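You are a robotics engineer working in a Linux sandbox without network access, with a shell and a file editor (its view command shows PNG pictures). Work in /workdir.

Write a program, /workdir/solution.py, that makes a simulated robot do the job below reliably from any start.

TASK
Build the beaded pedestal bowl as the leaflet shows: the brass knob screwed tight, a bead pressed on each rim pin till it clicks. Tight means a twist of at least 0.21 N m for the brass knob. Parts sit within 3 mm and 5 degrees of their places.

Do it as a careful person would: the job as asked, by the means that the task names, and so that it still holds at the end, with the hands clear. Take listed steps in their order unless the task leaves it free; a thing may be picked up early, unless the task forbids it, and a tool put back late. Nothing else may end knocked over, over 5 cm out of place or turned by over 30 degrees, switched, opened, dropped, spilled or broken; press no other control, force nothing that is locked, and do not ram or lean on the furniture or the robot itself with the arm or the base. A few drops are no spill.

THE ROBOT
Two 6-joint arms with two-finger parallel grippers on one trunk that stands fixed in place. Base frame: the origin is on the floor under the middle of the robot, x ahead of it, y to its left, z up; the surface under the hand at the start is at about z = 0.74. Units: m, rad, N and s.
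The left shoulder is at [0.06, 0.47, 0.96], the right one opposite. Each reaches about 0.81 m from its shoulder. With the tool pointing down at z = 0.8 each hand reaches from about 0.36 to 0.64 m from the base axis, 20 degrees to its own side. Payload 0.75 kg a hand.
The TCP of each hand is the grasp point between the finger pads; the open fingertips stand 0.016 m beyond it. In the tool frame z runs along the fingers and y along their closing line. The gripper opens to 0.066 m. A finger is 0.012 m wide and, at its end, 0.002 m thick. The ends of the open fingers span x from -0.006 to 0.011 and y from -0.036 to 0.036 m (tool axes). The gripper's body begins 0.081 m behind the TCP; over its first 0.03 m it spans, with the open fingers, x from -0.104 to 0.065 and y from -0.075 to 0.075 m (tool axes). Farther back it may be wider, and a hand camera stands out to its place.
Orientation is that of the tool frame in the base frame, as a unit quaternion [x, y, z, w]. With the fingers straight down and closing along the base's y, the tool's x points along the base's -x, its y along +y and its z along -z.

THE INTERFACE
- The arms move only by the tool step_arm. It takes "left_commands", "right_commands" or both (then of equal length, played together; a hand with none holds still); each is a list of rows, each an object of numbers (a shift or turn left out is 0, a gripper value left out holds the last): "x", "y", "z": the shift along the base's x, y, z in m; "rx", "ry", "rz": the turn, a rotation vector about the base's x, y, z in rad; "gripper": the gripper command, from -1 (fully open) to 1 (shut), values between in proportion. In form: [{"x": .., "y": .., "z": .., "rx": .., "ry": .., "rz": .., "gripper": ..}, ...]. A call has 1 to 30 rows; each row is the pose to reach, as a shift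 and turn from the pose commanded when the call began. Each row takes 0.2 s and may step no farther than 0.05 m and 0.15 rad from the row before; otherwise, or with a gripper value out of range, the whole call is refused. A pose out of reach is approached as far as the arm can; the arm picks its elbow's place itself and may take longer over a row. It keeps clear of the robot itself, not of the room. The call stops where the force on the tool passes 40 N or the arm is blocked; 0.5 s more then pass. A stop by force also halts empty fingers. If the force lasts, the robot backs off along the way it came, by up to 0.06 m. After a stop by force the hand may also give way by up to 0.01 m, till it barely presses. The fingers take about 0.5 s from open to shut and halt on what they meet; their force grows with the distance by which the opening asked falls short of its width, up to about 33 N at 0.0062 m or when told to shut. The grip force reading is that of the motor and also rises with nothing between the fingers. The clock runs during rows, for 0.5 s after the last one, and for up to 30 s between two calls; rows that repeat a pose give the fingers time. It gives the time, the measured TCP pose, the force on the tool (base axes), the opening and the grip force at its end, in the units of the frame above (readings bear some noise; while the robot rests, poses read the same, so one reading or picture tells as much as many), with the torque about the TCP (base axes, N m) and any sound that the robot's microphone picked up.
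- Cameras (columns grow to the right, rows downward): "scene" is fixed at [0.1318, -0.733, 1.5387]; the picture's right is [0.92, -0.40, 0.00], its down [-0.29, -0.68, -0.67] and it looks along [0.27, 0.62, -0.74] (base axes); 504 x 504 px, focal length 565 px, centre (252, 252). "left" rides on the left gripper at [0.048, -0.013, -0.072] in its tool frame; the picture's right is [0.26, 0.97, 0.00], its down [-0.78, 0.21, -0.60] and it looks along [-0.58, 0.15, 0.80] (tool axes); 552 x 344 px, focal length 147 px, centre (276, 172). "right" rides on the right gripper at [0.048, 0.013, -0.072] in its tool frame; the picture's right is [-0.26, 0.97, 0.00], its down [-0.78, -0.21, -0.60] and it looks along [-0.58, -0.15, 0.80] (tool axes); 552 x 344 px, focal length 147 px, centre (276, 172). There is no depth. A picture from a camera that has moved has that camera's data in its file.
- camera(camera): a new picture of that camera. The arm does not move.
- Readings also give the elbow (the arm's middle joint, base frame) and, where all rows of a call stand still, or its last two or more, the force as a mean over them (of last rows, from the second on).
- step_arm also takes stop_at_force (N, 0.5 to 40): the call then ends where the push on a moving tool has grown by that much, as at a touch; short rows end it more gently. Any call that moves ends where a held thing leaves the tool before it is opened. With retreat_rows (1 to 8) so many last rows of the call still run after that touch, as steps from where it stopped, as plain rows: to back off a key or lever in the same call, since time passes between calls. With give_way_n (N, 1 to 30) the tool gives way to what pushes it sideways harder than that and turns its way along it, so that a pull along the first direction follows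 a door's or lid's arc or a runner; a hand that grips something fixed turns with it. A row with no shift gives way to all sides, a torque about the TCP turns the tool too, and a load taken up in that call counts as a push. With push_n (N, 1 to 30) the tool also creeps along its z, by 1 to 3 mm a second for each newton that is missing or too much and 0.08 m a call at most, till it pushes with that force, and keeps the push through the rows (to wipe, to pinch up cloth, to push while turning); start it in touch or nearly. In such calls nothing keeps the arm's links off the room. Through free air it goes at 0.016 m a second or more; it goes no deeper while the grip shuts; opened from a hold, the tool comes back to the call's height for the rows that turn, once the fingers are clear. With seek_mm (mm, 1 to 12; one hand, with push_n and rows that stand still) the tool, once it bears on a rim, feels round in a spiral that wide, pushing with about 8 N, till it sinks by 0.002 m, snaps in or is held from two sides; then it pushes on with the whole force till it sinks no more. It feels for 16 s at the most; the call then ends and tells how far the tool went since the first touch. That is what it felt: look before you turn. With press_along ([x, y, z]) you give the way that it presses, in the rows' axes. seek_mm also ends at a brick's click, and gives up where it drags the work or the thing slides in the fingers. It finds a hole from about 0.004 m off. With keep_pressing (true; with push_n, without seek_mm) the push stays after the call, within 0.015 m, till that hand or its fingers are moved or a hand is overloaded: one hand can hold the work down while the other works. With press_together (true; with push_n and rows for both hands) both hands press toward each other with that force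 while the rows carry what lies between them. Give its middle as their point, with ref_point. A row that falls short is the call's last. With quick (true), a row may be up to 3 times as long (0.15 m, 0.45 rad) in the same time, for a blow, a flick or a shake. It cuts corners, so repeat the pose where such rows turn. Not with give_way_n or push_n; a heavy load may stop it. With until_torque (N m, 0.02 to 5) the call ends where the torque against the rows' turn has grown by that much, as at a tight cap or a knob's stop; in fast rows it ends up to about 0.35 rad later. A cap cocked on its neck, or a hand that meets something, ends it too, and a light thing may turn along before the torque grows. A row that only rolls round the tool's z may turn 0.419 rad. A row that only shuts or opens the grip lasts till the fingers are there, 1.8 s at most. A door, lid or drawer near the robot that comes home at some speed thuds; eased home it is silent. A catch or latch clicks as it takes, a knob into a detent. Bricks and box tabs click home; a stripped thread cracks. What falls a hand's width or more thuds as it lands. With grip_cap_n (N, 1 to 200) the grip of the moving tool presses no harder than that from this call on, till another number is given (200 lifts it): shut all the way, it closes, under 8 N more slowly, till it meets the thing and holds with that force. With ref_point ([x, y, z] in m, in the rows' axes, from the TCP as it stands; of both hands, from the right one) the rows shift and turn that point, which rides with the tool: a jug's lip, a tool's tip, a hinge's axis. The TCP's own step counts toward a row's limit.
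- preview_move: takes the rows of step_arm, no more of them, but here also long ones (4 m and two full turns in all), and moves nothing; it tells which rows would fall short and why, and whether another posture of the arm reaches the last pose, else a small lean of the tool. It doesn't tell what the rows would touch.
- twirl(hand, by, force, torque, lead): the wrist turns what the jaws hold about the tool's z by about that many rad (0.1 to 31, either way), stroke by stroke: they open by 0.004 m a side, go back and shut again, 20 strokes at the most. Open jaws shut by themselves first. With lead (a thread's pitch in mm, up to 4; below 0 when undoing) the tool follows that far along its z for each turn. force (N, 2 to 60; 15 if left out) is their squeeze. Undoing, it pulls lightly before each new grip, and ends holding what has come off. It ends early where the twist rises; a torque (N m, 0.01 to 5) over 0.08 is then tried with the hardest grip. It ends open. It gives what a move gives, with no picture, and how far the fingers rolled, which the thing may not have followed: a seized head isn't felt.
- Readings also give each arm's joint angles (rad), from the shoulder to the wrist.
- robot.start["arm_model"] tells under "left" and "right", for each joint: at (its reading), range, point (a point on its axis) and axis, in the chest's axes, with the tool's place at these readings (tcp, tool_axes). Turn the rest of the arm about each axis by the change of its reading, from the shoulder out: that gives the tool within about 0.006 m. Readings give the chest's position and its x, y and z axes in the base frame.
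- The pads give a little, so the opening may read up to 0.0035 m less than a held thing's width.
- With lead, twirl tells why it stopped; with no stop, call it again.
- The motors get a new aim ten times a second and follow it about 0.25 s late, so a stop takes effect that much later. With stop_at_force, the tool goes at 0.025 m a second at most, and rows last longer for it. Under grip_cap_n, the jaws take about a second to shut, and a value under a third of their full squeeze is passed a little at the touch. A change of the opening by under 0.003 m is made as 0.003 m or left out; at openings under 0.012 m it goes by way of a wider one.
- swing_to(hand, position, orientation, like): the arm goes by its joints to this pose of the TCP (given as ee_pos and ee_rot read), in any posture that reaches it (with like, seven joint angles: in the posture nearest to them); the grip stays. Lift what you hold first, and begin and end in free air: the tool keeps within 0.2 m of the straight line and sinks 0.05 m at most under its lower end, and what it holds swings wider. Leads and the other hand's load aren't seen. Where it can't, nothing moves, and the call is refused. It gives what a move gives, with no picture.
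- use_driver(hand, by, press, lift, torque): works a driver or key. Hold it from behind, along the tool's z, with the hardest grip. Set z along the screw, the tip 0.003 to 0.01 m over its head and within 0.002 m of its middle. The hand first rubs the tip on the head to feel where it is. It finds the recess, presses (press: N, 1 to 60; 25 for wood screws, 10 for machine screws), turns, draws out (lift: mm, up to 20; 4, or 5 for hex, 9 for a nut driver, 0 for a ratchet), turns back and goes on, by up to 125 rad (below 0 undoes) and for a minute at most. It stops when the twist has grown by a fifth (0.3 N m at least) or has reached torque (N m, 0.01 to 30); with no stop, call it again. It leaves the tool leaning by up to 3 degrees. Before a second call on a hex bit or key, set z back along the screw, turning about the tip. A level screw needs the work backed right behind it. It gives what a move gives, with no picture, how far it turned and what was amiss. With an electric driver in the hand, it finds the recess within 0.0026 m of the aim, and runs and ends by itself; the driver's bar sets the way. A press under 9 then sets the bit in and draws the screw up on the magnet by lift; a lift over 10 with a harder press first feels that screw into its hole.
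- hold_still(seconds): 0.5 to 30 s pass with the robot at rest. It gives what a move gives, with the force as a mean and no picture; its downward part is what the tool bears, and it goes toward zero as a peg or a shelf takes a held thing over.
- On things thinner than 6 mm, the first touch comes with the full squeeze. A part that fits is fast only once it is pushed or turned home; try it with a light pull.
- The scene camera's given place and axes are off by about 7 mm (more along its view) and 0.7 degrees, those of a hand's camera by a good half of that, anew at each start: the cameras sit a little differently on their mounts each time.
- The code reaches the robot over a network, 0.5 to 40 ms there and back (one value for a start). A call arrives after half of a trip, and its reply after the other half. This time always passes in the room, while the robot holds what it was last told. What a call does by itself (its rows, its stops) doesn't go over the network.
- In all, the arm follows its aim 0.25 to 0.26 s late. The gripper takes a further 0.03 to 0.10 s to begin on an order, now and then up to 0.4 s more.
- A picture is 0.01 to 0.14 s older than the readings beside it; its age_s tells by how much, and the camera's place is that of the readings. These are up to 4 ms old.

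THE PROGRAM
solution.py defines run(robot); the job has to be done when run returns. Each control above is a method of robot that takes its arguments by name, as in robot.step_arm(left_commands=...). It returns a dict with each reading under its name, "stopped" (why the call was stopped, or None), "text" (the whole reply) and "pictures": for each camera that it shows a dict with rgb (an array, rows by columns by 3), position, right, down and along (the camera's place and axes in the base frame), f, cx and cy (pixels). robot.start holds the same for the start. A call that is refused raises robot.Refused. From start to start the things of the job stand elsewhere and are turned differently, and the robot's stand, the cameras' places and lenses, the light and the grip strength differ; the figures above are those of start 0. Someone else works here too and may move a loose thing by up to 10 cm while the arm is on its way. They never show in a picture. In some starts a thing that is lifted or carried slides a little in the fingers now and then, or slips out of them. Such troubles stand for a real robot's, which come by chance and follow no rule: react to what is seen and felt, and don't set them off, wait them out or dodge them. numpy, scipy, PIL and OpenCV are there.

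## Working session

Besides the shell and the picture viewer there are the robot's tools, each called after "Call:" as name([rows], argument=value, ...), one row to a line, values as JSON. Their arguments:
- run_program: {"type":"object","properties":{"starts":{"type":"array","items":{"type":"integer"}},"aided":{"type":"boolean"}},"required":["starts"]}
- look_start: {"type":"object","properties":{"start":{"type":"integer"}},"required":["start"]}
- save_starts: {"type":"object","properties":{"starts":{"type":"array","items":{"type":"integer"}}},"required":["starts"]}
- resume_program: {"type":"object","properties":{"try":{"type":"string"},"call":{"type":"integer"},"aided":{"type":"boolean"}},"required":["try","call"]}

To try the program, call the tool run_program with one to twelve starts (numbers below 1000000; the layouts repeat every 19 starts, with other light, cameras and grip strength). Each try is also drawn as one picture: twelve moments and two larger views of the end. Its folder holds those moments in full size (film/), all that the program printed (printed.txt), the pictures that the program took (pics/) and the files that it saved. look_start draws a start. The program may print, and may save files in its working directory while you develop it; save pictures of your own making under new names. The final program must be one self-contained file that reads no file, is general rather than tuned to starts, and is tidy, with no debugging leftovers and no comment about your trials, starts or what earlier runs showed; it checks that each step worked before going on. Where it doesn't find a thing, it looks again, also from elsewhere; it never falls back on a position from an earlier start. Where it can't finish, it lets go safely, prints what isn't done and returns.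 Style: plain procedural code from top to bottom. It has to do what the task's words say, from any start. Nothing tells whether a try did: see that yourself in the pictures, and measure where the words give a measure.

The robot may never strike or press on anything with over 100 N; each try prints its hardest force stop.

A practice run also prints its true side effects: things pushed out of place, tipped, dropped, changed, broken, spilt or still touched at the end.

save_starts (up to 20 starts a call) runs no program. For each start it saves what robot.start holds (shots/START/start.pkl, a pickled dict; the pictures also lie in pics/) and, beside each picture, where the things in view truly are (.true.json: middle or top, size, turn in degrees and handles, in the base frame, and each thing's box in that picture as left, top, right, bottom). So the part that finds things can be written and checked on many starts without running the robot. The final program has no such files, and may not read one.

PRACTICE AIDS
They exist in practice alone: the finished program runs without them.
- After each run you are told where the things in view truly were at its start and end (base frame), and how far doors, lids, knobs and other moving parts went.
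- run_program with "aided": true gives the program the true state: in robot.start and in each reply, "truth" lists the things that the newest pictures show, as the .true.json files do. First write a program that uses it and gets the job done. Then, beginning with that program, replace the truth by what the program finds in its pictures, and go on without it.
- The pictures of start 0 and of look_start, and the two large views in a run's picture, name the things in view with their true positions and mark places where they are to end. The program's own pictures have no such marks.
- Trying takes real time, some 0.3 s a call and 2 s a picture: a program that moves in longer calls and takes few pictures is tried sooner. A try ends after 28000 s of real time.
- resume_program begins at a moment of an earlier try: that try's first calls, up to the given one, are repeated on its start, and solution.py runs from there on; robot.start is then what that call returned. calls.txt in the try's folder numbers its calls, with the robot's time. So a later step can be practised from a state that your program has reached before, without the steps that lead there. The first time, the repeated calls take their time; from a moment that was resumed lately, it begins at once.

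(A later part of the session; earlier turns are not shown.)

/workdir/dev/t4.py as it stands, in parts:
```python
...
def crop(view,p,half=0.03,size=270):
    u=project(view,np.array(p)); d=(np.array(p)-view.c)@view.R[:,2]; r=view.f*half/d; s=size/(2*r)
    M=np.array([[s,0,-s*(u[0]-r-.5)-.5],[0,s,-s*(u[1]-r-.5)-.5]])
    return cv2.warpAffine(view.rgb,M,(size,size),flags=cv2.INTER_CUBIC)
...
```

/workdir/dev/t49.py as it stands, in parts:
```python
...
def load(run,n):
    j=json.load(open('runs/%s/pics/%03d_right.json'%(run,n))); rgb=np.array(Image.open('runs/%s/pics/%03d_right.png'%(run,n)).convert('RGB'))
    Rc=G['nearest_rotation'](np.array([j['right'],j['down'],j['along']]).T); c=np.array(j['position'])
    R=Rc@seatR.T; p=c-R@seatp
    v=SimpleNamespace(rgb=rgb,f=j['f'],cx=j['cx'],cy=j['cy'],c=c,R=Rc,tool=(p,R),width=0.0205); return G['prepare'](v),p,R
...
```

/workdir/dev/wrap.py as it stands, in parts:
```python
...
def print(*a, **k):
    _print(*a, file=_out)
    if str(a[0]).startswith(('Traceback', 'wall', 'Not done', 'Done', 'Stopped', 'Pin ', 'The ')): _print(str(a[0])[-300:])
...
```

```bash
cd /workdir; sed -n 1108,1400p solution.py
```

```text
        search(part)
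    if not loose(part):
        raise Trouble('the %s was not found' % part.name)
    return max(loose(part), key=lambda t: (t.strayed, S.plinth and length(t.p - S.plinth.p)))


def fit_held_dish(view, p, R):
    """The dish hangs by its wall; it may have tipped about the grip or slid along the fingers."""
    for tips in ([(x, y, 0.0) for x in (0.0, -0.04, 0.04, -0.11, 0.11) for y in (0.0, -0.05, 0.05)],
                 [(0.0, 0.0, z) for z in (0.0, -0.025, 0.025, -0.05, 0.05)]):
        fits = [fit_part([view], DISH, S.p + T @ (p - S.p) + slid * S.R[:, 2], T @ R, [0.003] * 3 + [0.05] * 3)
                for slid in (0.0, -0.006, 0.006) for T in (turn(S.R @ tip) for tip in tips)]
        fit = max(fits, key=lambda fit: fit.count + 25 * np.nan_to_num(fit.pins) + 4 * pin_ends(view, fit))
        p, R = fit.p, fit.R
    return fit


def fit_held_part(view, part, p, R, pushed):
    """Any other part may have slid down or, where it was pushed from below, up; a bead also spins between the pads."""
    def likeness(fit):
        return fit.count - 15 * abs(fit.swell - 0.08)

    lean = [0.01 if part is KNOB else 0.04] * 2 + [1e-4]
    spread = [0.002, 0.0005, 0.003] + lean
    fit = fit_part([view], part, p, R, [0.0015, 0.0005, 0.0012] + lean, S.R)
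    if length(fit.p - p) > 0.0008 or not convincing(fit, 0.8):
        slides = (0.0, 0.003, 0.006, 0.01) + pushed * (-0.004, -0.008, -0.012)
        fit = max([fit] + [fit_part([view], part, p - down * UP, R, spread, S.R) for down in slides], key=likeness)
    if part is BEAD and not fit.ring > 0.8:
        middle = fit.p + part.hold * fit.R[:, 2]
        spun = [turn(S.R @ (x, y, 0.0)) @ R for x in (0.0, -0.3, 0.3) for y in np.arange(-7, 8) * 0.2]
        fits = [fit_part([view], part, middle - part.hold * axes[:, 2], axes, spread, S.R) for axes in spun]
        fit = max([other for other in [fit] + fits if other.ring > 0.6], key=likeness, default=fit)
    return fit


def see_held(view, pushed=False):
    """Measure how the part sits in the hand. False for a bead whose hole cannot be made out: it may have spun any way."""
    part = S.carried.part
    if part.radius < 0.03:   # it is seen whole between the fingers
        view = SimpleNamespace(**{**vars(view), 'clear': np.ones_like(view.clear)})
    fit = fit_held_dish(view, *held()) if part is DISH else fit_held_part(view, part, *held(), pushed)
    seen = fit.outline > 0.5 and fit.count >= 15 and abs(fit.swell) < 0.7
    if seen:
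        S.held = S.R.T @ (fit.p - S.p), S.R.T @ fit.R
    return part is not BEAD or seen and fit.ring > 0.6


def marker():
    """The part by which the bowl's place is measured."""
    return S.dish or S.plinth


def shift_stack(p, R):
    marker().p, marker().R = p, R
    for t in S.things:
        if t.placed:
            t.p = at_height(p, t.p[2])
    for k, bead in S.beads.items():
        bead.p = pin_points(S.dish.p, S.dish.R, BEAD_SEAT)[k]


def past_load(view):
    """The view without what the hand holds and what stands on the marker."""
    p, R = view.tool
    load = [(S.carried.part, p + R @ S.held[0], R @ S.held[1])] if S.carried else []
    return without(view, load + [(t.part, t.p, t.R) for t in S.things if t.placed and t.part is not BEAD and t.p[2] > marker().p[2]])


def see_stack(view):
    """Measure where the bowl stands. False where the view does not show it there."""
    part, p, R, view = marker().part, marker().p, marker().R, past_load(view)
    if part is DISH:
        fits = (fit_part([view], part, p, turn(np.radians(a) * UP) @ R, [0.003, 0.003, 0.0005, 0.003, 0.003, 0.03], beads=S.beads)
                for a in (0, 3, -3, 6, -6, 9, -9, 12, -12))
        fit = next((fit for fit in fits if fit.pins > 0.6 and not fit.outline < 0.5 and fit.count >= 30), None)
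    else:
        fit = fit_part([view], part, p, R, [0.003, 0.003, 0.0001, 1e-4, 1e-4, 1e-4])
        fit = fit if fit.outline > 0.6 and fit.count >= 20 else None
    if fit and (part is DISH or length(fit.p - p) > 0.001):
        shift_stack(at_height(fit.p, part.seat), turn(yaw_of(fit.R) * UP))
    return fit is not None


def vantages(R):
    """Places over the table from which the camera sees the bowl past the fingers and their load, the best first."""
    rim, out = marker().p + marker().part.skin @ marker().R.T, []
    for x, y in np.mgrid[-0.16:0.17:0.04, -0.16:0.17:0.04].reshape(2, -1).T:
        p = at_height(marker().p + [x, y, 0.0], safe_height())
        view = past_load(prepare(view_from(p, R, S.lens.rgb)))
        seen = sample(view.clear, project(view, rim)[None]).mean()
        effort = strain(p, R) if seen > 0.2 else 1.0
        if effort < 0.9:
            out.append((effort - 2 * seen + 4 * np.hypot(x, y) + length(p - S.p), p))
    return [p for _, p in sorted(out, key=lambda choice: choice[0])]


def check_stack(R):
    """Make sure of the bowl's place before a part is brought to it; if it has been moved, find it in the same pictures."""
    views = []
    for attempt in range(6):
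        side = turn((0.0, 0.0, 0.0, 0.6, -0.6, 1.2)[attempt] * UP) @ R
        for p in vantages(side)[attempt % 3 * 2:][:1]:
            travel(p, side)
            view = look(learn=S.carried.part is BEAD)
            see_held(view)
            views.append(past_load(view))
            if see_stack(view):
                return
            p0, R0 = marker().p, marker().R
            for place, _ in likely_places(views[-3:], marker().part, p0[:2], (0.12, 0.12), p0[2], 2):
                shift_stack(place, R0)
                if see_stack(view):
                    return
            shift_stack(p0, R0)
    raise Trouble('the bowl is not where it was')


# ---------------------------------------------------------------- handling

STROKE, THREAD = 2.4, 0.001                     # the wrist's roll to either side, the thread's pitch
SNUG, TIGHT, AMPLE = 0.14, 0.275, 0.31          # torques: that ends a stroke, that will do, that ends the tightening
KNOB_PROUD, BEAD_PROUD = 0.005, 0.007           # a loose knob stands so far over its seat, a loose bead's top over its pin
FINGER_END, DISH_WALL = np.array([0.003, 0.0, 0.016]), 0.598
PIN_ORDER = (0, 3, 6, 9, 1, 2, 4, 5, 7, 8, 10, 11)


def grip(item, R):
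    """Pick a thing up; it is looked at again just before the jaws shut. False where it is not there or not caught."""
    part = item.part
    travel(grip_pose(item, R) - 0.04 * R[:, 2], R, opening_for(part))
    if not confirm(item, look(learn=True)):
        return False
    move((grip_pose(item, R), R), step=0.012)
    if not confirm(item, look()):
        return False
    settle(grip_pose(item, R), within=0.0007)
    set_jaws(0.0)
    if abs(S.width - part.width) > 0.003:
        set_jaws(opening_for(part))
        return False
    p, axes = S.R.T @ (item.p - S.p), S.R.T @ item.R
    if part is DISH:   # its wall settles along the fingers
        slant = least_turn(axes[:, 2], -UP)
        tip = turn(slant * (1 - DISH_WALL / length(slant)))
        p, axes = tip @ p, tip @ axes
    else:              # the jaws centre it
        p[1] = -part.hold * axes[1, 2]
    S.carried, S.held = item, (p, axes)
    move((S.p + (1.6 if part is DISH else 1.0) * LIFT * UP, R), step=0.012)
    see_held(look())
    return True


def let_go():
    item, S.carried = S.carried, None
    item.p, item.R = held()
    set_jaws(opening_for(item.part))


def set_aside():
    """Put the load down on a free spot. How it comes to lie has to be seen afresh."""
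    item, pose = S.carried, plan_rest()
    if pose is None:
        raise Trouble('there is no free spot for the ' + item.part.name)
    travel(pose[0] + LIFT * UP, pose[1])
    look()
    move((pose[0] + 0.006 * UP, pose[1]), step=0.006)
    move((pose[0] - 0.001 * UP, pose[1]), step=0.002, free=False)
    let_go()
    forget(item)


def fetch(part):
    """Pick up a part of this kind. One that has tumbled or lies in a tight place is first moved to a free spot."""
    for _ in range(16):
        item = find(part)
        R = plan_grip(item, working_grips(item), 0.002)
        ready = R is not None
        R = R if ready else plan_grip(item, turning_grips(item), -0.005)
        if R is None:
            raise Trouble('there is no way to grip the ' + part.name)
        if not grip(item, R):
            forget(item)
        elif ready:
            return item
        else:
            set_aside()
    raise Trouble('the %s could not be picked up' % part.name)


def fell_into_place(item, seat):
    """After a slip: is the part on its rod or pin?"""
    if length((item.p - seat)[:2]) > 0.02:
        return False
    item.p, item.R, item.placed = seat, turn(yaw_of(item.R) * UP), True
    return any(confirm(item, view) for view in views_round(centre(item), 0.04 + item.part.radius))


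def bring(part, put_on, seat):
    """Fetch a part and put it on; seat() gives its place. After a miss or a slip, begin with it anew."""
    for _ in range(4):
        try:
            item = fetch(part)
            if put_on(item):
                break
            set_aside()
        except Dropped:
            item, S.carried = S.carried, None
            item.p, item.R = held()
            print('The %s slipped out of the fingers.' % part.name)
            note(S.robot.hold_still(seconds=3))
            if fell_into_place(item, seat()):
                break
            forget(item)
    else:
        raise Trouble('the %s would not go on' % part.name)
    item.p, item.R, item.placed = seat(), turn(yaw_of(item.R) * UP), True
    return item


def thread_on(tip, height, depth):
    """From just above, lower the held part's hole (at that height of its axis) over a tip. True where it is seen to be on."""
    hole = S.held[0] + height * S.held[1][:, 2]
    settle(tip, hole, 0.0004, slack=1.0)
    for _ in range(2):
        sink(fine_step(hole, tip - depth * UP)[1])
        sunk = (S.p + S.R @ hole)[2] < tip[2] - 0.55 * depth
        if sunk:
            break
    known = see_held(look(), pushed=True)
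    p, R = held()
    off = p + height * R[:, 2] - tip
    return sunk and known and tilt(R[2, 2]) < 0.25 and length(off[:2]) < 0.004 and off[2] < -0.35 * depth


def back_off(height, rise):
    """Lift the held part off a tip. Caught on it askew, it would pull the bowl along, so it is first turned upright."""
    p, R = held()
    p, R = tool_for(p + height * R[:, 2], S.R, height) if tilt(R[2, 2]) < 0.5 else (S.p, S.R)
    move((p + 0.002 * UP, R), (p + rise * UP, R), step=0.01, free=False)


def lower_onto(tip, R, height, depth):
    """Bring the held part's hole down over the rod or a pin; tip() gives its end.

    After a miss, try round about; but give up on a bead that the miss has thrown askew in the fingers.
    """
    place, axes = S.held
    for attempt in range(6):
        aside = 0.0012 * (attempt > 1) * np.array([np.cos(2.4 * attempt), np.sin(2.4 * attempt), 0.0])
        check_stack(R)
        travel(*tool_for(tip() + 0.018 * UP, R))
        see_held(look())
        move(tool_for(tip() + 0.005 * UP, R, height), step=0.005)
        view = look()
        see_held(view)
        if S.dish:
            see_stack(view)
        if thread_on(tip() + aside, height, depth):
            return True
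        back_off(height, depth + 0.016)
        known = see_held(look(), pushed=True)
        askew = tilt(axes[:, 2] @ S.held[1][:, 2]) > 0.35 or length(S.held[0] - place) > 0.008
        if not known or askew and S.carried.part is BEAD:
            break
    return False


def on_axis(z):
    return at_height(S.plinth.p, z)


def slide_down_rod(item):
    """Slide the held part down the rod, turned as the plinth is, and let go once it is seen on its seat."""
    part = item.part
    R = tool_for(S.p, turn(-wrap(12 * yaw_of(held()[1])) / 12 * UP) @ S.R)[1]
    if not lower_onto(lambda: on_axis(ROD_TOP), R, part.hole, 0.007):
        return False
    inward = -0.0013 * turn(heading(S.p) * UP)[:, 0]   # friction on the rod bends the arm outward, which would wedge the part
    p, R = tool_for(on_axis(part.seat) + inward, R)
    move((S.p + inward - 0.002 * UP, S.R), (p + 0.006 * UP, R), step=0.005, free=False)
    move((p - 0.002 * UP, R), step=0.002, free=False)
    see_held(look())
    if held()[0][2] > part.seat + 0.008:
        move((p + (ROD_TOP - part.seat + 0.01) * UP, R), step=0.008, free=False)
        return False
    let_go()
    return True


def stack(part):
    item = bring(part, slide_down_rod, lambda: on_axis(part.seat))
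```

```bash
cd /workdir && sed -n 1,36p solution.py; sed -n 264,436p solution.py; sed -n 1468,1583p solution.py
```

```text
"""Build the beaded pedestal bowl with the right arm.

All places are in the frame of the cutting mat (origin in the middle of its top). The mat's 20 mm grid gives the
true pose of the hand camera in every picture; the arm's joint offsets are fitted to these poses as they come in.
"""
from contextlib import suppress
from types import SimpleNamespace

import cv2
import numpy as np
from scipy.optimize import lsq_linear
from scipy.spatial.transform import Rotation

PITCH = 0.02
MAT_HALF = np.array([0.16, 0.36])
JOINTS = [0, 1, 3, 4, 5, 6]                                      # the six real joints among the seven readings
FINE = [1, 3, 4]                                                 # the shoulder and the wrist's two hinges
PLAY = np.array([0.0017, 0.012, 0.008, 0.0025, 0.003, 0.0015])   # lag of each joint behind its aim from friction
SAG = np.array([0.0, -0.015, -0.006, 0.0, 0.0, 0.0])
STIFFNESS = np.array([240.0, 240.0, 240.0, 100.0, 100.0, 100.0])
GIVE = np.array([0.001] * 3 + [0.003] * 3)                       # how far the camera may lie from its fitted pose
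OPENING, WRIST = 0.066, 0.2
UP = np.array([0.0, 0.0, 1.0])

S = SimpleNamespace()   # all that is known of the arm and the things; begin() fills it


class Trouble(Exception):
    """A step that cannot be finished."""


class Dropped(Exception):
    """A part has slipped out of the fingers."""


# ---------------------------------------------------------------- geometry
        S.theta = S.theta + np.linalg.solve(H, g)


def view_from(p, R, rgb):
    c, Rc = camera_on(p, R)
    return SimpleNamespace(rgb=rgb, f=S.lens.f, cx=S.lens.cx, cy=S.lens.cy, c=c, R=Rc, tool=(p, R), width=S.width)


def look(learn=False):
    """A picture from the right hand with the camera's true pose (c, R); it also corrects the tool's pose."""
    pic = S.robot.camera(camera='right')['pictures']['right']
    p, R, _ = fitted_tool(S.q)
    c0, R0 = camera_on(*true_tool(S.q)[:2])
    fix = grid_pose(pic, c0, R0, (0.008, 0.08) if len(S.fixes) < 6 else (0.003, 0.02))
    if fix is not None:
        fix.c[:2] -= PITCH * np.round((fix.c - c0)[:2] / PITCH)
        miss = gap(fix.c, fix.R, *camera_on(p, R))
    if fix is not None and (len(S.fixes) < 12 or miss @ np.linalg.solve(np.linalg.inv(fix.H) + np.diag(GIVE ** 2), miss) < 25):
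        if learn:
            slack = np.diag(np.array([0.0003] * 3 + [0.001] * 3) ** 2)
            S.fixes.append((S.q, fix, np.linalg.inv(np.linalg.inv(fix.H) + slack)))
            calibrate()
            p, R, _ = fitted_tool(S.q)
        c, Rc = camera_on(p, R)
        trust = np.diag(1 / GIVE ** 2) * (0.1 if S.carried and S.carried.part is not BEAD else 1.0)
        off = np.linalg.solve(fix.H + trust, fix.H @ gap(fix.c, fix.R, c, Rc))
        S.bend = np.r_[off[:3] + np.cross(off[3:], p - c), off[3:]]
    S.p, S.R, _ = true_tool(S.q)
    return prepare(view_from(S.p, S.R, pic['rgb']))


# ---------------------------------------------------------------- moving

def note(reply):
    """Take in the readings of a call; the pose reading is finer than that of the joints."""
    S.reply, S.width = reply, reply['right_gripper_width']
    S.clicks += 'snap' in str(reply.get('heard'))
    q = np.array(reply['right_joint angles'])[JOINTS]
    p, R, J = nominal_tool(q)
    w = np.array([1e4] * 3 + [1.2e3] * 3)
    S.q = q + np.linalg.lstsq(np.r_[J * w[:, None], 3e3 * np.eye(6)],
                              np.r_[gap(*read_pose(reply), p, R) * w, np.zeros(6)], rcond=None)[0]
    S.p, S.R, _ = true_tool(S.q)


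def check_load():
    if S.carried and S.width < 0.5 * S.carried.part.width:
        raise Dropped


def as_row(shift, gripper=None):
    row = dict(zip(('x', 'y', 'z', 'rx', 'ry', 'rz'), map(float, shift)))
    if gripper is not None:
        row['gripper'] = float(gripper)
    return row


def short_steps(last, aims):
    """The aims, with as many more between them as the longest step of a row asks for."""
    steps = []
    for aim in aims:
        step = gap(*nominal_tool(aim)[:2], *nominal_tool(last)[:2])
        parts = int(max(length(step[:3]) / 0.045, length(step[3:]) / 0.135, abs(aim[5] - last[5]) / 0.135)) + 1
        steps += [aim] if parts == 1 else short_steps(last, np.linspace(last, aim, parts + 1)[1:])
        last = aim
    return steps


def play(aims, gripper=None, **options):
    """Send joint aims as rows of the tool's pose."""
    p0, R0, _ = nominal_tool(S.aim)
    steps = short_steps(S.aim, aims)
    for first in range(0, len(steps), 30):
        rows = [as_row(gap(*nominal_tool(aim)[:2], p0, R0), gripper) for aim in steps[first:first + 30]]
        note(S.robot.step_arm(right_commands=rows, **options))
        S.aim = steps[first:first + 30][-1]
        p0, R0, _ = nominal_tool(S.aim)
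        if S.reply['stopped'] or 'out of reach' in S.reply['text'] and abs(S.aim - S.q - S.sag).max() > 0.035:
            S.aim, S.exact = S.q + S.sag, False
            break
    check_load()


def joints_along(p0, R0, q, p, R, step):
    """Joint angles along a straight line; the wrist rolls the way round that its range allows."""
    (lean0, yaw0), (lean, yaw) = lean_and_yaw(R0), lean_and_yaw(R)
    roll = wrap(yaw - yaw0)
    end = q[5] - roll + wrap(heading(p - WRIST * R[:, 2]) - heading(p0 - WRIST * R0[:, 2]))
    roll += end - wrap(end)
    n = int(max(length(p - p0) / step, (length(lean - lean0) + abs(roll)) / (4 * step))) + 1
    path = []
    for share in np.arange(1, n + 1) / n:
        q = joints_for(true_tool, p0 + share * (p - p0), turn(lean0 + share * (lean - lean0)) @ attitude(yaw0 + share * roll), q)
        path.append(q)
    return path


def droop(q):
    """The part of the joints' sag that comes from the hand's weight."""
    return 6.5 * nominal_tool(q)[2][2] / STIFFNESS


def move(*poses, step=0.03, gripper=None, free=True):
    """Go through the poses in straight lines, each joint's aim led by its friction and sag. free: nothing is to be touched."""
    path = [S.q]
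    for last, pose in zip(((S.p, S.R),) + poses, poses):
        path += joints_along(*last, path[-1], *pose, step)
    lead, aims = S.aim - S.q - S.sag, []
    for before, after in zip(path, path[1:]):
        lead = np.where(abs(after - before) > 0.0005, PLAY * np.sign(after - before), lead)
        aims.append(after + S.sag + droop(after) - droop(S.q) + lead)
    q0, S.sag = S.q, S.sag + droop(path[-1]) - droop(S.q)
    play(aims, gripper)
    if S.reply['stopped']:
        note(S.robot.hold_still(seconds=1))
        check_load()
        if free:
            raise Trouble('the arm was stopped on its way')
    elif free and length(true_tool(path[-1])[0] - S.p) > 0.04:
        raise Trouble('the arm cannot get there')
    elif free and abs(path[-1] - S.q).max() < 0.04:
        moved = abs(S.q - q0)
        S.sag = S.sag + np.clip(moved / 0.04, 0.1, 0.8) * (path[-1] - S.q) * (abs(path[-1] - q0) > 0.0005)


def fine_step(point, target):
    """Turns of the shoulder and the two wrist hinges that bring a point of the tool frame to a target."""
    J, arm = true_tool(S.q)[2], S.R @ point
    step = np.zeros(6)
    step[FINE] = np.linalg.solve((J[:3] + np.cross(J[3:].T, arm).T)[:, FINE], target - S.p - arm)
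    return step


def shoulder_aim(step):
    """The aim that turns the shoulder alone by a step; where it turns back it has its friction to cross first."""
    aim, way = S.aim.copy(), np.sign(step)
    aim[1] = S.q[1] + S.sag[1] + step + way * max(way * (S.aim - S.q - S.sag)[1], PLAY[1])
    return aim


def settle(target, point=np.zeros(3), within=0.0005, slack=0.0015):
    """Bring a point of the tool over a target by the wrist, which a dying shake frees from its friction."""
    for _ in range(7):
        step = fine_step(point, target)
        lift = abs(step[1]) > 2 * slack
        if not lift and length(step[3:5]) * WRIST < within:
            return
        aim, wanted = shoulder_aim(step[1]) if lift else S.aim.copy(), S.q + step
        aim[3:5] = (wanted + S.sag)[3:5]
        play([aim + np.r_[0, 0, 0, shake, shake, 0] for shake in (0.015, -0.012, 0.009, -0.006, 0.003, 0.0)])
        S.sag = S.sag + (wanted - S.q) * [0, 0, 0, 0.5, 0.5, 0]


def sink(step):
    """Lower the tool slowly by the shoulder alone."""
    aim, rows = shoulder_aim(step), int(step / 0.004) + 1
    play([aim - np.r_[0, step * (rows - 1 - i) / rows, 0, 0, 0, 0] for i in range(rows)])


def lead_for(force):
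    """How far the joints' aims must lie ahead for the tool to push with this force."""
    bend = true_tool(S.q)[2][:3].T @ force / STIFFNESS
    return bend + np.clip(bend, -PLAY / 2, PLAY / 2)


def jaws(width):
    return float(np.clip(1 - 2 * width / OPENING, -1, 1))


def set_jaws(width):
    """Open or shut to a width; 0 grips."""
    note(S.robot.step_arm(right_commands=[as_row(np.zeros(6), jaws(width))]))

    set_jaws(opening_for(KNOB))
    raise Trouble('the knob did not come tight')


def pin_at(k, z=PIN_TOP):
    return pin_points(S.dish.p, S.dish.R, z)[k]


def plan_pin(k):
    """The best attitude for setting the held bead on a pin."""
    best, least, upright = None, np.inf, tool_for(pin_at(k), S.R)[1]
    for a in np.arange(24) * np.pi / 12:
        R = turn(a * UP) @ upright
        p = pin_at(k, PIN_FOOT) - R @ S.held[0]
        room = clearance([(p, R), (p + 0.015 * UP, R)], opening_for(BEAD), [S.carried, S.dish])
        cost = max(strain(p, R), strain(p + 0.045 * UP, R)) + 100 * max(0.008 - room, 0.0) + 0.1 * abs(wrap(a))
        if cost < least:
            best, least = R, cost
    return best


def set_on_pin(k):
    on = lower_onto(lambda: pin_at(k), plan_pin(k), 0.0, 0.011)
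    if on:
        let_go()
    return on


def plan_press(top):
    """The attitude for pressing on a bead: the fingers' ends level, the camera on the side of the dish."""
    choices = [(attitude(heading(top) - hand * np.pi / 2, 0.0, hand * lean), lean)
               for hand in (1, -1) for lean in (0.0, 0.12, 0.25, 0.35)]
    return min(choices, key=lambda c: strain(top + 0.035 * UP - c[0] @ FINGER_END, c[0])
               + 1.5 * c[1] + c[0][:, 0] @ (top - S.dish.p))[0]


def press_bead(k):
    """Press on the bead with the shut fingers, harder and harder till it clicks. A lean inward keeps the bowl from tipping."""
    R, clicks = plan_press(pin_at(k) + BEAD_PROUD * UP), S.clicks
    travel(pin_at(k) + (BEAD_PROUD + 0.012) * UP - R @ FINGER_END, R, 0.0)
    see_stack(look(learn=True))
    top, inward = pin_at(k) + BEAD_PROUD * UP, at_height(S.dish.p - pin_at(k), 0.0) / PIN_RING
    settle(top, FINGER_END, 0.0008, slack=1.0)
    sink(fine_step(FINGER_END, top - 0.002 * UP)[1])
    for force in range(5, 38, 4):
        end = S.p + S.R @ FINGER_END
        if S.clicks > clicks or S.reply['right_force'][2] > 34 or S.reply['stopped'] or end[2] < top[2] - 0.0055:
            break
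        q = joints_for(true_tool, at_height(top, end[2]) - S.R @ FINGER_END, S.R, S.q)
        play([q + S.sag + lead_for(force * (0.1 * inward - UP))] * 2)
    move((S.p + 0.02 * UP, S.R), free=False)


def fit_bead(k):
    """Set a bead on a pin and press it till it clicks. Without a click it may be missing or, after a fall, upside down."""
    clicks = S.clicks
    for _ in range(4):
        if k not in S.beads:
            S.beads[k] = bring(BEAD, lambda _: set_on_pin(k), lambda: pin_at(k, BEAD_SEAT))
        if S.clicks == clicks:
            press_bead(k)
        if S.clicks > clicks:
            return
        if not any(confirm(S.beads[k], view) for view in views_round(centre(S.beads[k]), 0.05)):
            forget(S.beads.pop(k))
        elif S.beads[k].strayed:
            other_way_up(S.beads.pop(k))
    raise Trouble('the bead did not click')


def withdraw():
    """Put down what the hand holds and take it clear of the work."""
    mishaps = suppress(Dropped, Trouble, S.robot.Refused)
    if S.carried:
        with mishaps:
            set_aside()
    if S.carried:
        let_go()
    with mishaps:
        travel(np.array([-0.05, -0.2, 0.25]), attitude(0.0), OPENING)


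def fit_beads(undone):
    """Fill the pins, every third one first; a pin that gave trouble is tried once more at the end."""
    for k in 2 * PIN_ORDER:
        name = 'bead %d' % (k + 1)
        if name in undone:
            try:
                fit_bead(k)
                undone.remove(name)
            except Trouble as trouble:
                print('Pin %d: %s.' % (k + 1, trouble))
                withdraw()


def run(robot):
    undone = ['foot', 'collar', 'dish', 'knob'] + ['bead %d' % (k + 1) for k in range(12)]
    begin(robot)
    try:
        park_left_arm()
        find_mat()
        take_stock(survey())
        for part in (PLINTH, DISH, FOOT):   # the tall parts must be known before the hand goes down among them
            find(part)
        S.plinth = find(PLINTH)
        S.plinth.placed = True
        for part in (FOOT, COLLAR, DISH):
            stack(part)
            undone.remove(part.name)
        screw_down()
        undone.remove('knob')
        fit_beads(undone)
    except (Trouble, robot.Refused) as trouble:
        print('Stopped: %s.' % trouble)
    withdraw()
    print('Not done: ' + ', '.join(undone) if undone else 'Done.')
```

```bash
cd /workdir; ls -ld --time-style=full-iso runs/052_start6*/printed.txt runs/052_start600/solution.py | awk '{print $7,$9}'; cat dev/t49.py; ls dev | head -150; cat dev/final.sh
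```

```text
05:34:42.820132463 runs/052_start600/printed.txt
05:03:17.516420590 runs/052_start600/solution.py
05:35:47.916129539 runs/052_start601/printed.txt
05:33:47.596134943 runs/052_start602/printed.txt
05:35:20.108130788 runs/052_start603/printed.txt
05:36:14.352128352 runs/052_start604/printed.txt
05:37:48.768124112 runs/052_start605/printed.txt
05:32:06.628139477 runs/052_start606/printed.txt
05:34:28.612133101 runs/052_start607/printed.txt
05:34:07.436173695 runs/052_start608/printed.txt
05:32:10.980139281 runs/052_start609/printed.txt
05:32:14.752139112 runs/052_start610/printed.txt
05:34:35.932132772 runs/052_start611/printed.txt
"""see_held chained over saved pictures of a final-build run: RUN pic pic ... (a trailing p = pushed)"""
import sys,json,numpy as np,cv2
from PIL import Image
from types import SimpleNamespace
src=''.join(open('dev/'+f).read() for f in ('p1_core.py','p2_vision.py','p3_plan.py','p4_find.py'))
G={'__name__':'sol'}; exec(compile(src,'sol','exec'),G); S=G['S']; S.carried=SimpleNamespace(part=G['BEAD'])
np.set_printoptions(suppress=True,linewidth=200,precision=1)
seatR=G['nearest_rotation'](np.array([[-0.26,0.97,0],[-0.78,-0.21,-0.6],[-0.58,-0.15,0.8]]).T); seatp=np.array([0.048,0.013,-0.072])
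last=[None]; f0=G['fit_held_part']
def spy(*a): last[0]=f0(*a); return last[0]
G['fit_held_part']=spy
def load(run,n):
    j=json.load(open('runs/%s/pics/%03d_right.json'%(run,n))); rgb=np.array(Image.open('runs/%s/pics/%03d_right.png'%(run,n)).convert('RGB'))
    Rc=G['nearest_rotation'](np.array([j['right'],j['down'],j['along']]).T); c=np.array(j['position'])
    R=Rc@seatR.T; p=c-R@seatp
    v=SimpleNamespace(rgb=rgb,f=j['f'],cx=j['cx'],cy=j['cy'],c=c,R=Rc,tool=(p,R),width=0.0205); return G['prepare'](v),p,R
if __name__=='__main__':
    run=sys.argv[1]; tiles=[]
    for i,a in enumerate(sys.argv[2:]):
        v,S.p,S.R=load(run,int(a.rstrip('p')))
        if i==0: S.held=(np.array(G['BEAD'].pad)-0.01*S.R[2],S.R.T); G['see_held'](v); G['see_held'](v)
        ok=G['see_held'](v,pushed=a.endswith('p')); f=last[0]; p,R=G['held']()
        print(a,ok,'tcp',S.p*1000,'bead',p*1000,'held',S.held[0]*1000,'tilt %.0f out %.2f ring %.2f n %d sw %.2f'%(np.degrees(G['tilt'](R[2,2])),f.outline,f.ring,f.count,f.swell))
        k=5; im=cv2.resize(v.rgb,None,fx=k,fy=k,interpolation=cv2.INTER_CUBIC); pts,_,kind=G['outline'](v,G['BEAD'],p,R)
        for uv,kk in zip(G['project'](v,pts),kind): cv2.circle(im,tuple((uv*k).round().astype(int).tolist()),1,(255,0,0) if kk else (0,255,255),-1)
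        tiles.append(im[120*k:185*k,235*k:300*k])
    Image.fromarray(np.hstack(tiles)).save('/tmp/t49.png')
003_start2.pkl
003_start2c.pkl
003_start6.pkl
003_start6c.pkl
a.txt
a10.py
a11.py
a12.py
a13.py
a2.py
a3.py
a4.py
a5.py
a6.py
a7.py
a8.py
a9.py
ap.txt
b.txt
bak031
bak038
bak041
bak042
bak043
bak044
bak048
bak052
base.py
bd
before_wrap.txt
build.sh
common.py
d32.pkl
dd
e10.py
e11.py
e12.py
e13.py
e14.py
e15.py
e16.py
e17.py
e18.py
e19.py
e2.py
e3.py
e4.py
e5.py
e6.py
e7.py
e8.py
e9.py
f605.png
final.sh
final042.txt
final044.txt
final048.txt
final052.txt
g.py
grid0.py
grid1.py
inj_miss.py
inject.py
k.py
lag.py
lv.py
mk19.sh
old_p4.txt
p1_core.py
p2_vision.py
p3_plan.py
p4_find.py
p4_prev.txt
p5_job.py
plan.txt
pool0.pkl
pool1.pkl
probe.py
reach.pkl
replay.py
rp.py
s605.png
sheet.py
sol038.py
sol040.py
sum.py
t1.py
t10.py
t11.py
t12.py
t13.py
t14.py
t15.py
t16.py
t17.py
t18.py
t19.py
t2.py
t20.py
t21.py
t22.py
t23.py
t24.py
t25.py
t26.py
t27.py
t28.py
t29.py
t3.py
t30.pkl
t30.py
t31.py
t32.py
t33.py
t34.py
t35.py
t36.py
t37.py
t38.py
t39.py
t4.py
t40.py
t41.py
t42.py
t43.py
t44.py
t45.py
t46.py
t47.py
t48.py
t49.py
t5.py
t6.py
t7.py
t8.py
t9.py
tl.py
tsheet.py
view.py
wedge.pkl
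wrap.py
#!/bin/bash
cd /workdir; cat dev/p[1-5]_*.py | grep -v '^ *checkpoint(' | sed 's/\[:NBEADS\]//' > solution.py; python -m py_compile solution.py; grep -c . solution.py
```

```bash
cd /workdir && python - <<'E'
from PIL import Image, ImageDraw
ids=['702','711','716','726','732','734','777','786']
S=Image.new('RGB',(4*480,2*480))
for i,n in enumerate(ids):
    t=Image.open(f'runs/052_start605/pics/{n}_right.png').crop((205,100,325,220)).resize((480,480),Image.BICUBIC)
    ImageDraw.Draw(t).text((4,4),n,fill=(255,0,0)); S.paste(t,((i%4)*480,(i//4)*480))
S.save('dev/s605b.png')
import json
for n in ['695','697','702','704','709','711','716','719','724','726','732','734','775','777','786']:
    try:
        j=json.load(open(f'runs/052_start605/pics/{n}_right.json')); print(n,j['position'],j['along'])
    except Exception as e: print(n,e)
E
```

```text
695 [0.5423, -0.1905, 1.0303] [-0.3305, -0.1474, -0.9323]
697 [0.5475, -0.1926, 1.0202] [-0.3327, -0.1408, -0.9324]
702 [0.5481, -0.1929, 1.0038] [-0.3539, -0.1479, -0.9235]
704 [0.5475, -0.1923, 1.0326] [-0.338, -0.1429, -0.9303]
709 [0.5445, -0.1916, 1.0308] [-0.3354, -0.1517, -0.9298]
711 [0.5462, -0.1913, 1.0201] [-0.33, -0.1442, -0.9329]
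716 [0.546, -0.1918, 1.0065] [-0.337, -0.1576, -0.9282]
719 [0.544, -0.1945, 1.032] [-0.3354, -0.1478, -0.9304]
724 [0.5412, -0.1925, 1.0317] [-0.3479, -0.1478, -0.9258]
726 [0.5452, -0.195, 1.0191] [-0.34, -0.1452, -0.9291]
732 [0.5479, -0.1941, 1.0055] [-0.3511, -0.1431, -0.9253]
734 [0.5463, -0.1908, 1.016] [-0.3699, -0.1558, -0.9159]
775 [0.5638, -0.2214, 1.0327] [-0.276, -0.2156, -0.9366]
777 [0.565, -0.217, 1.0168] [-0.2873, -0.2234, -0.9314]
786 [0.5664, -0.2167, 0.999] [-0.3047, -0.2446, -0.9206]
```

View /workdir/dev/s605b.png

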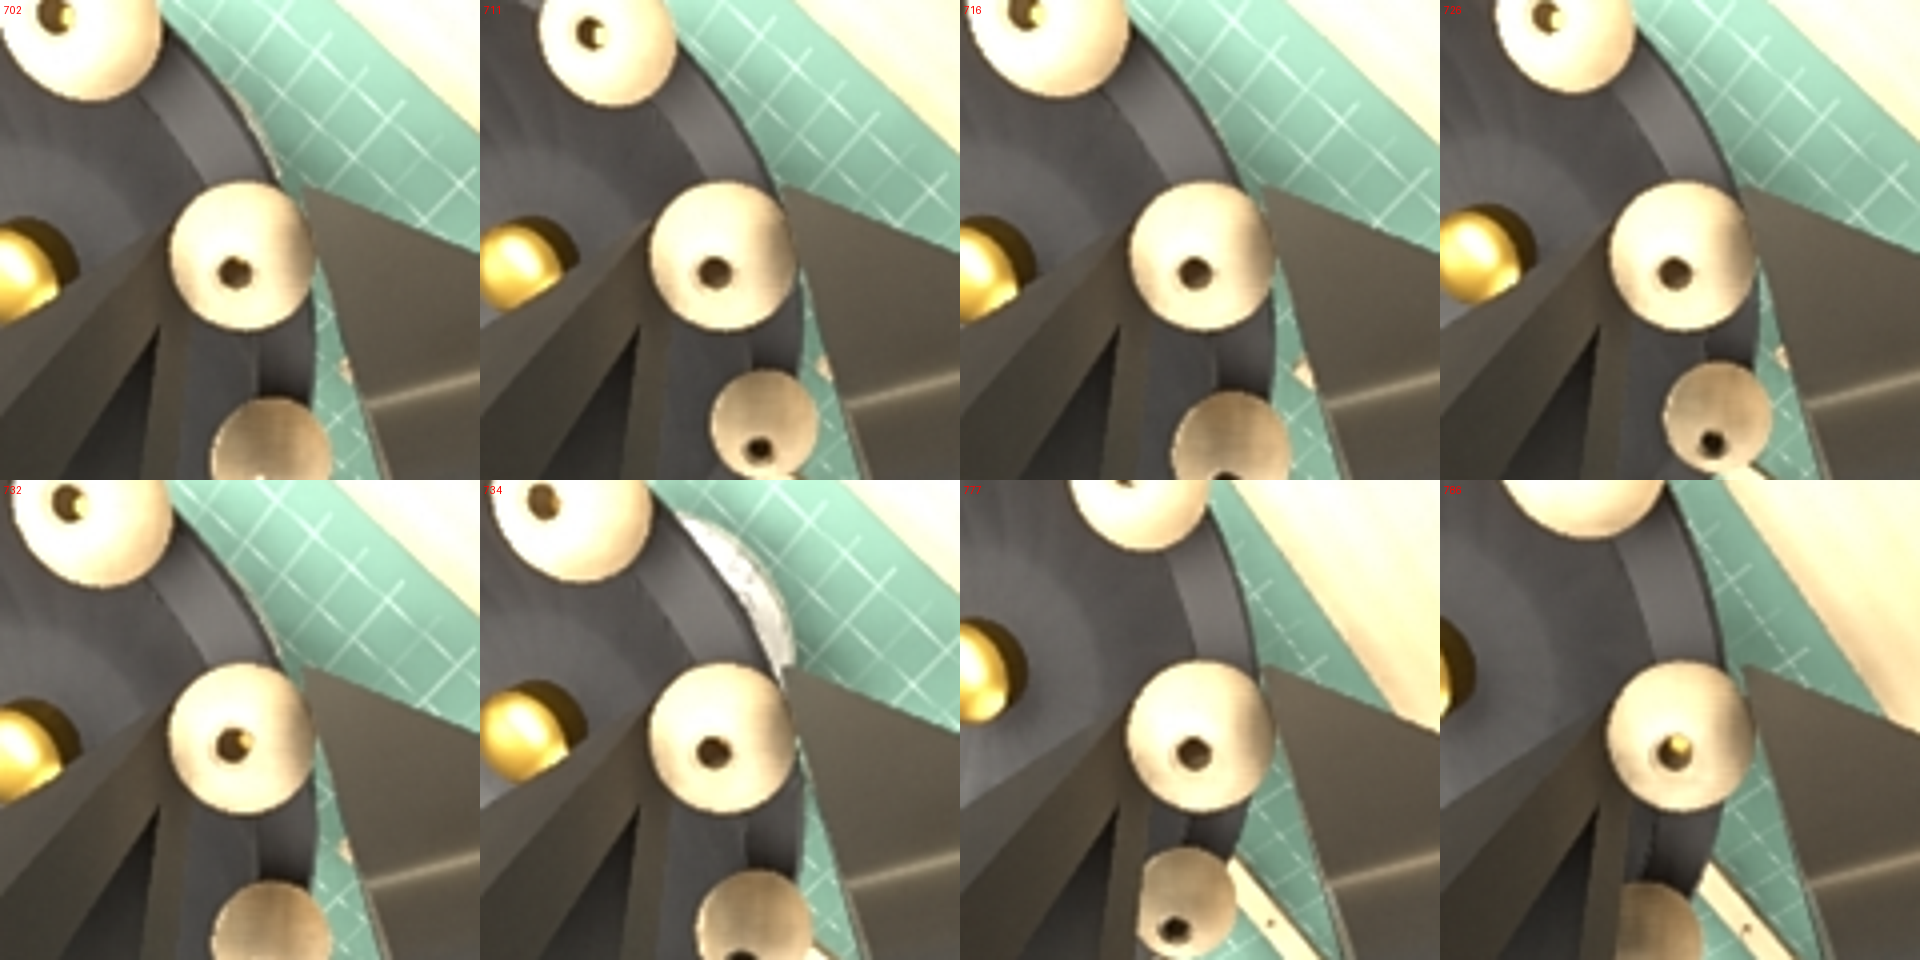

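```bash
cd /workdir && ls runs/052_start605/pics | grep right.png | tail -42 | tr '\n' ' '; echo; python dev/t49.py 052_start605 687 691 695 697 702p 704p 707 709 711 716p 719p 722 724 726 732p 734p 738 2>&1 | tail -20; cp /tmp/t49.png dev/t49a.png; python dev/t49.py 052_start605 770 773 775 777 786p
```

```text
654_right.png 656_right.png 659_right.png 664_right.png 671_right.png 674_right.png 679_right.png 682_right.png 684_right.png 686_right.png 688_right.png 690_right.png 693_right.png 695_right.png 697_right.png 702_right.png 704_right.png 707_right.png 709_right.png 711_right.png 716_right.png 719_right.png 722_right.png 724_right.png 726_right.png 732_right.png 734_right.png 738_right.png 744_right.png 747_right.png 750_right.png 753_right.png 757_right.png 760_right.png 763_right.png 765_right.png 770_right.png 773_right.png 775_right.png 777_right.png 786_right.png 790_right.png 
Traceback (most recent call last):
  File "/workdir/dev/t49.py", line 20, in <module>
    v,S.p,S.R=load(run,int(a.rstrip('p')))
              ~~~~^^^^^^^^^^^^^^^^^^^^^^^^
  File "/workdir/dev/t49.py", line 13, in load
    j=json.load(open('runs/%s/pics/%03d_right.json'%(run,n))); rgb=np.array(Image.open('runs/%s/pics/%03d_right.png'%(run,n)).convert('RGB'))
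                ~~~~^^^^^^^^^^^^^^^^^^^^^^^^^^^^^^^^^^^^^^^^
FileNotFoundError: [Errno 2] No such file or directory: 'runs/052_start605/pics/687_right.json'
770 False tcp [ 523.7 -424.7  786.1] bead [ 526.1 -419.4  767.8] held [-0.1  0.1 19.2] tilt 0 out 0.26 ring 0.62 n 29 sw 0.14
773 False tcp [ 451.2 -199.9  965.2] bead [ 453.5 -194.5  946.9] held [-0.1  0.1 19.2] tilt 0 out 0.19 ring 0.00 n 14 sw 0.10
775 False tcp [ 541.2 -237.6  949.7] bead [ 543.4 -232.4  931.4] held [-0.1  0.1 19.2] tilt 0 out 0.33 ring 0.62 n 34 sw -0.00
777 False tcp [ 541.4 -233.9  934.3] bead [ 543.3 -228.8  915.9] held [-0.1  0.1 19.2] tilt 1 out 0.42 ring 0.00 n 30 sw -0.08
786p False tcp [ 541.2 -235.5  917.3] bead [ 542.8 -230.7  898.8] held [-0.1  0.1 19.2] tilt 3 out 0.69 ring 0.25 n 54 sw -0.76
```

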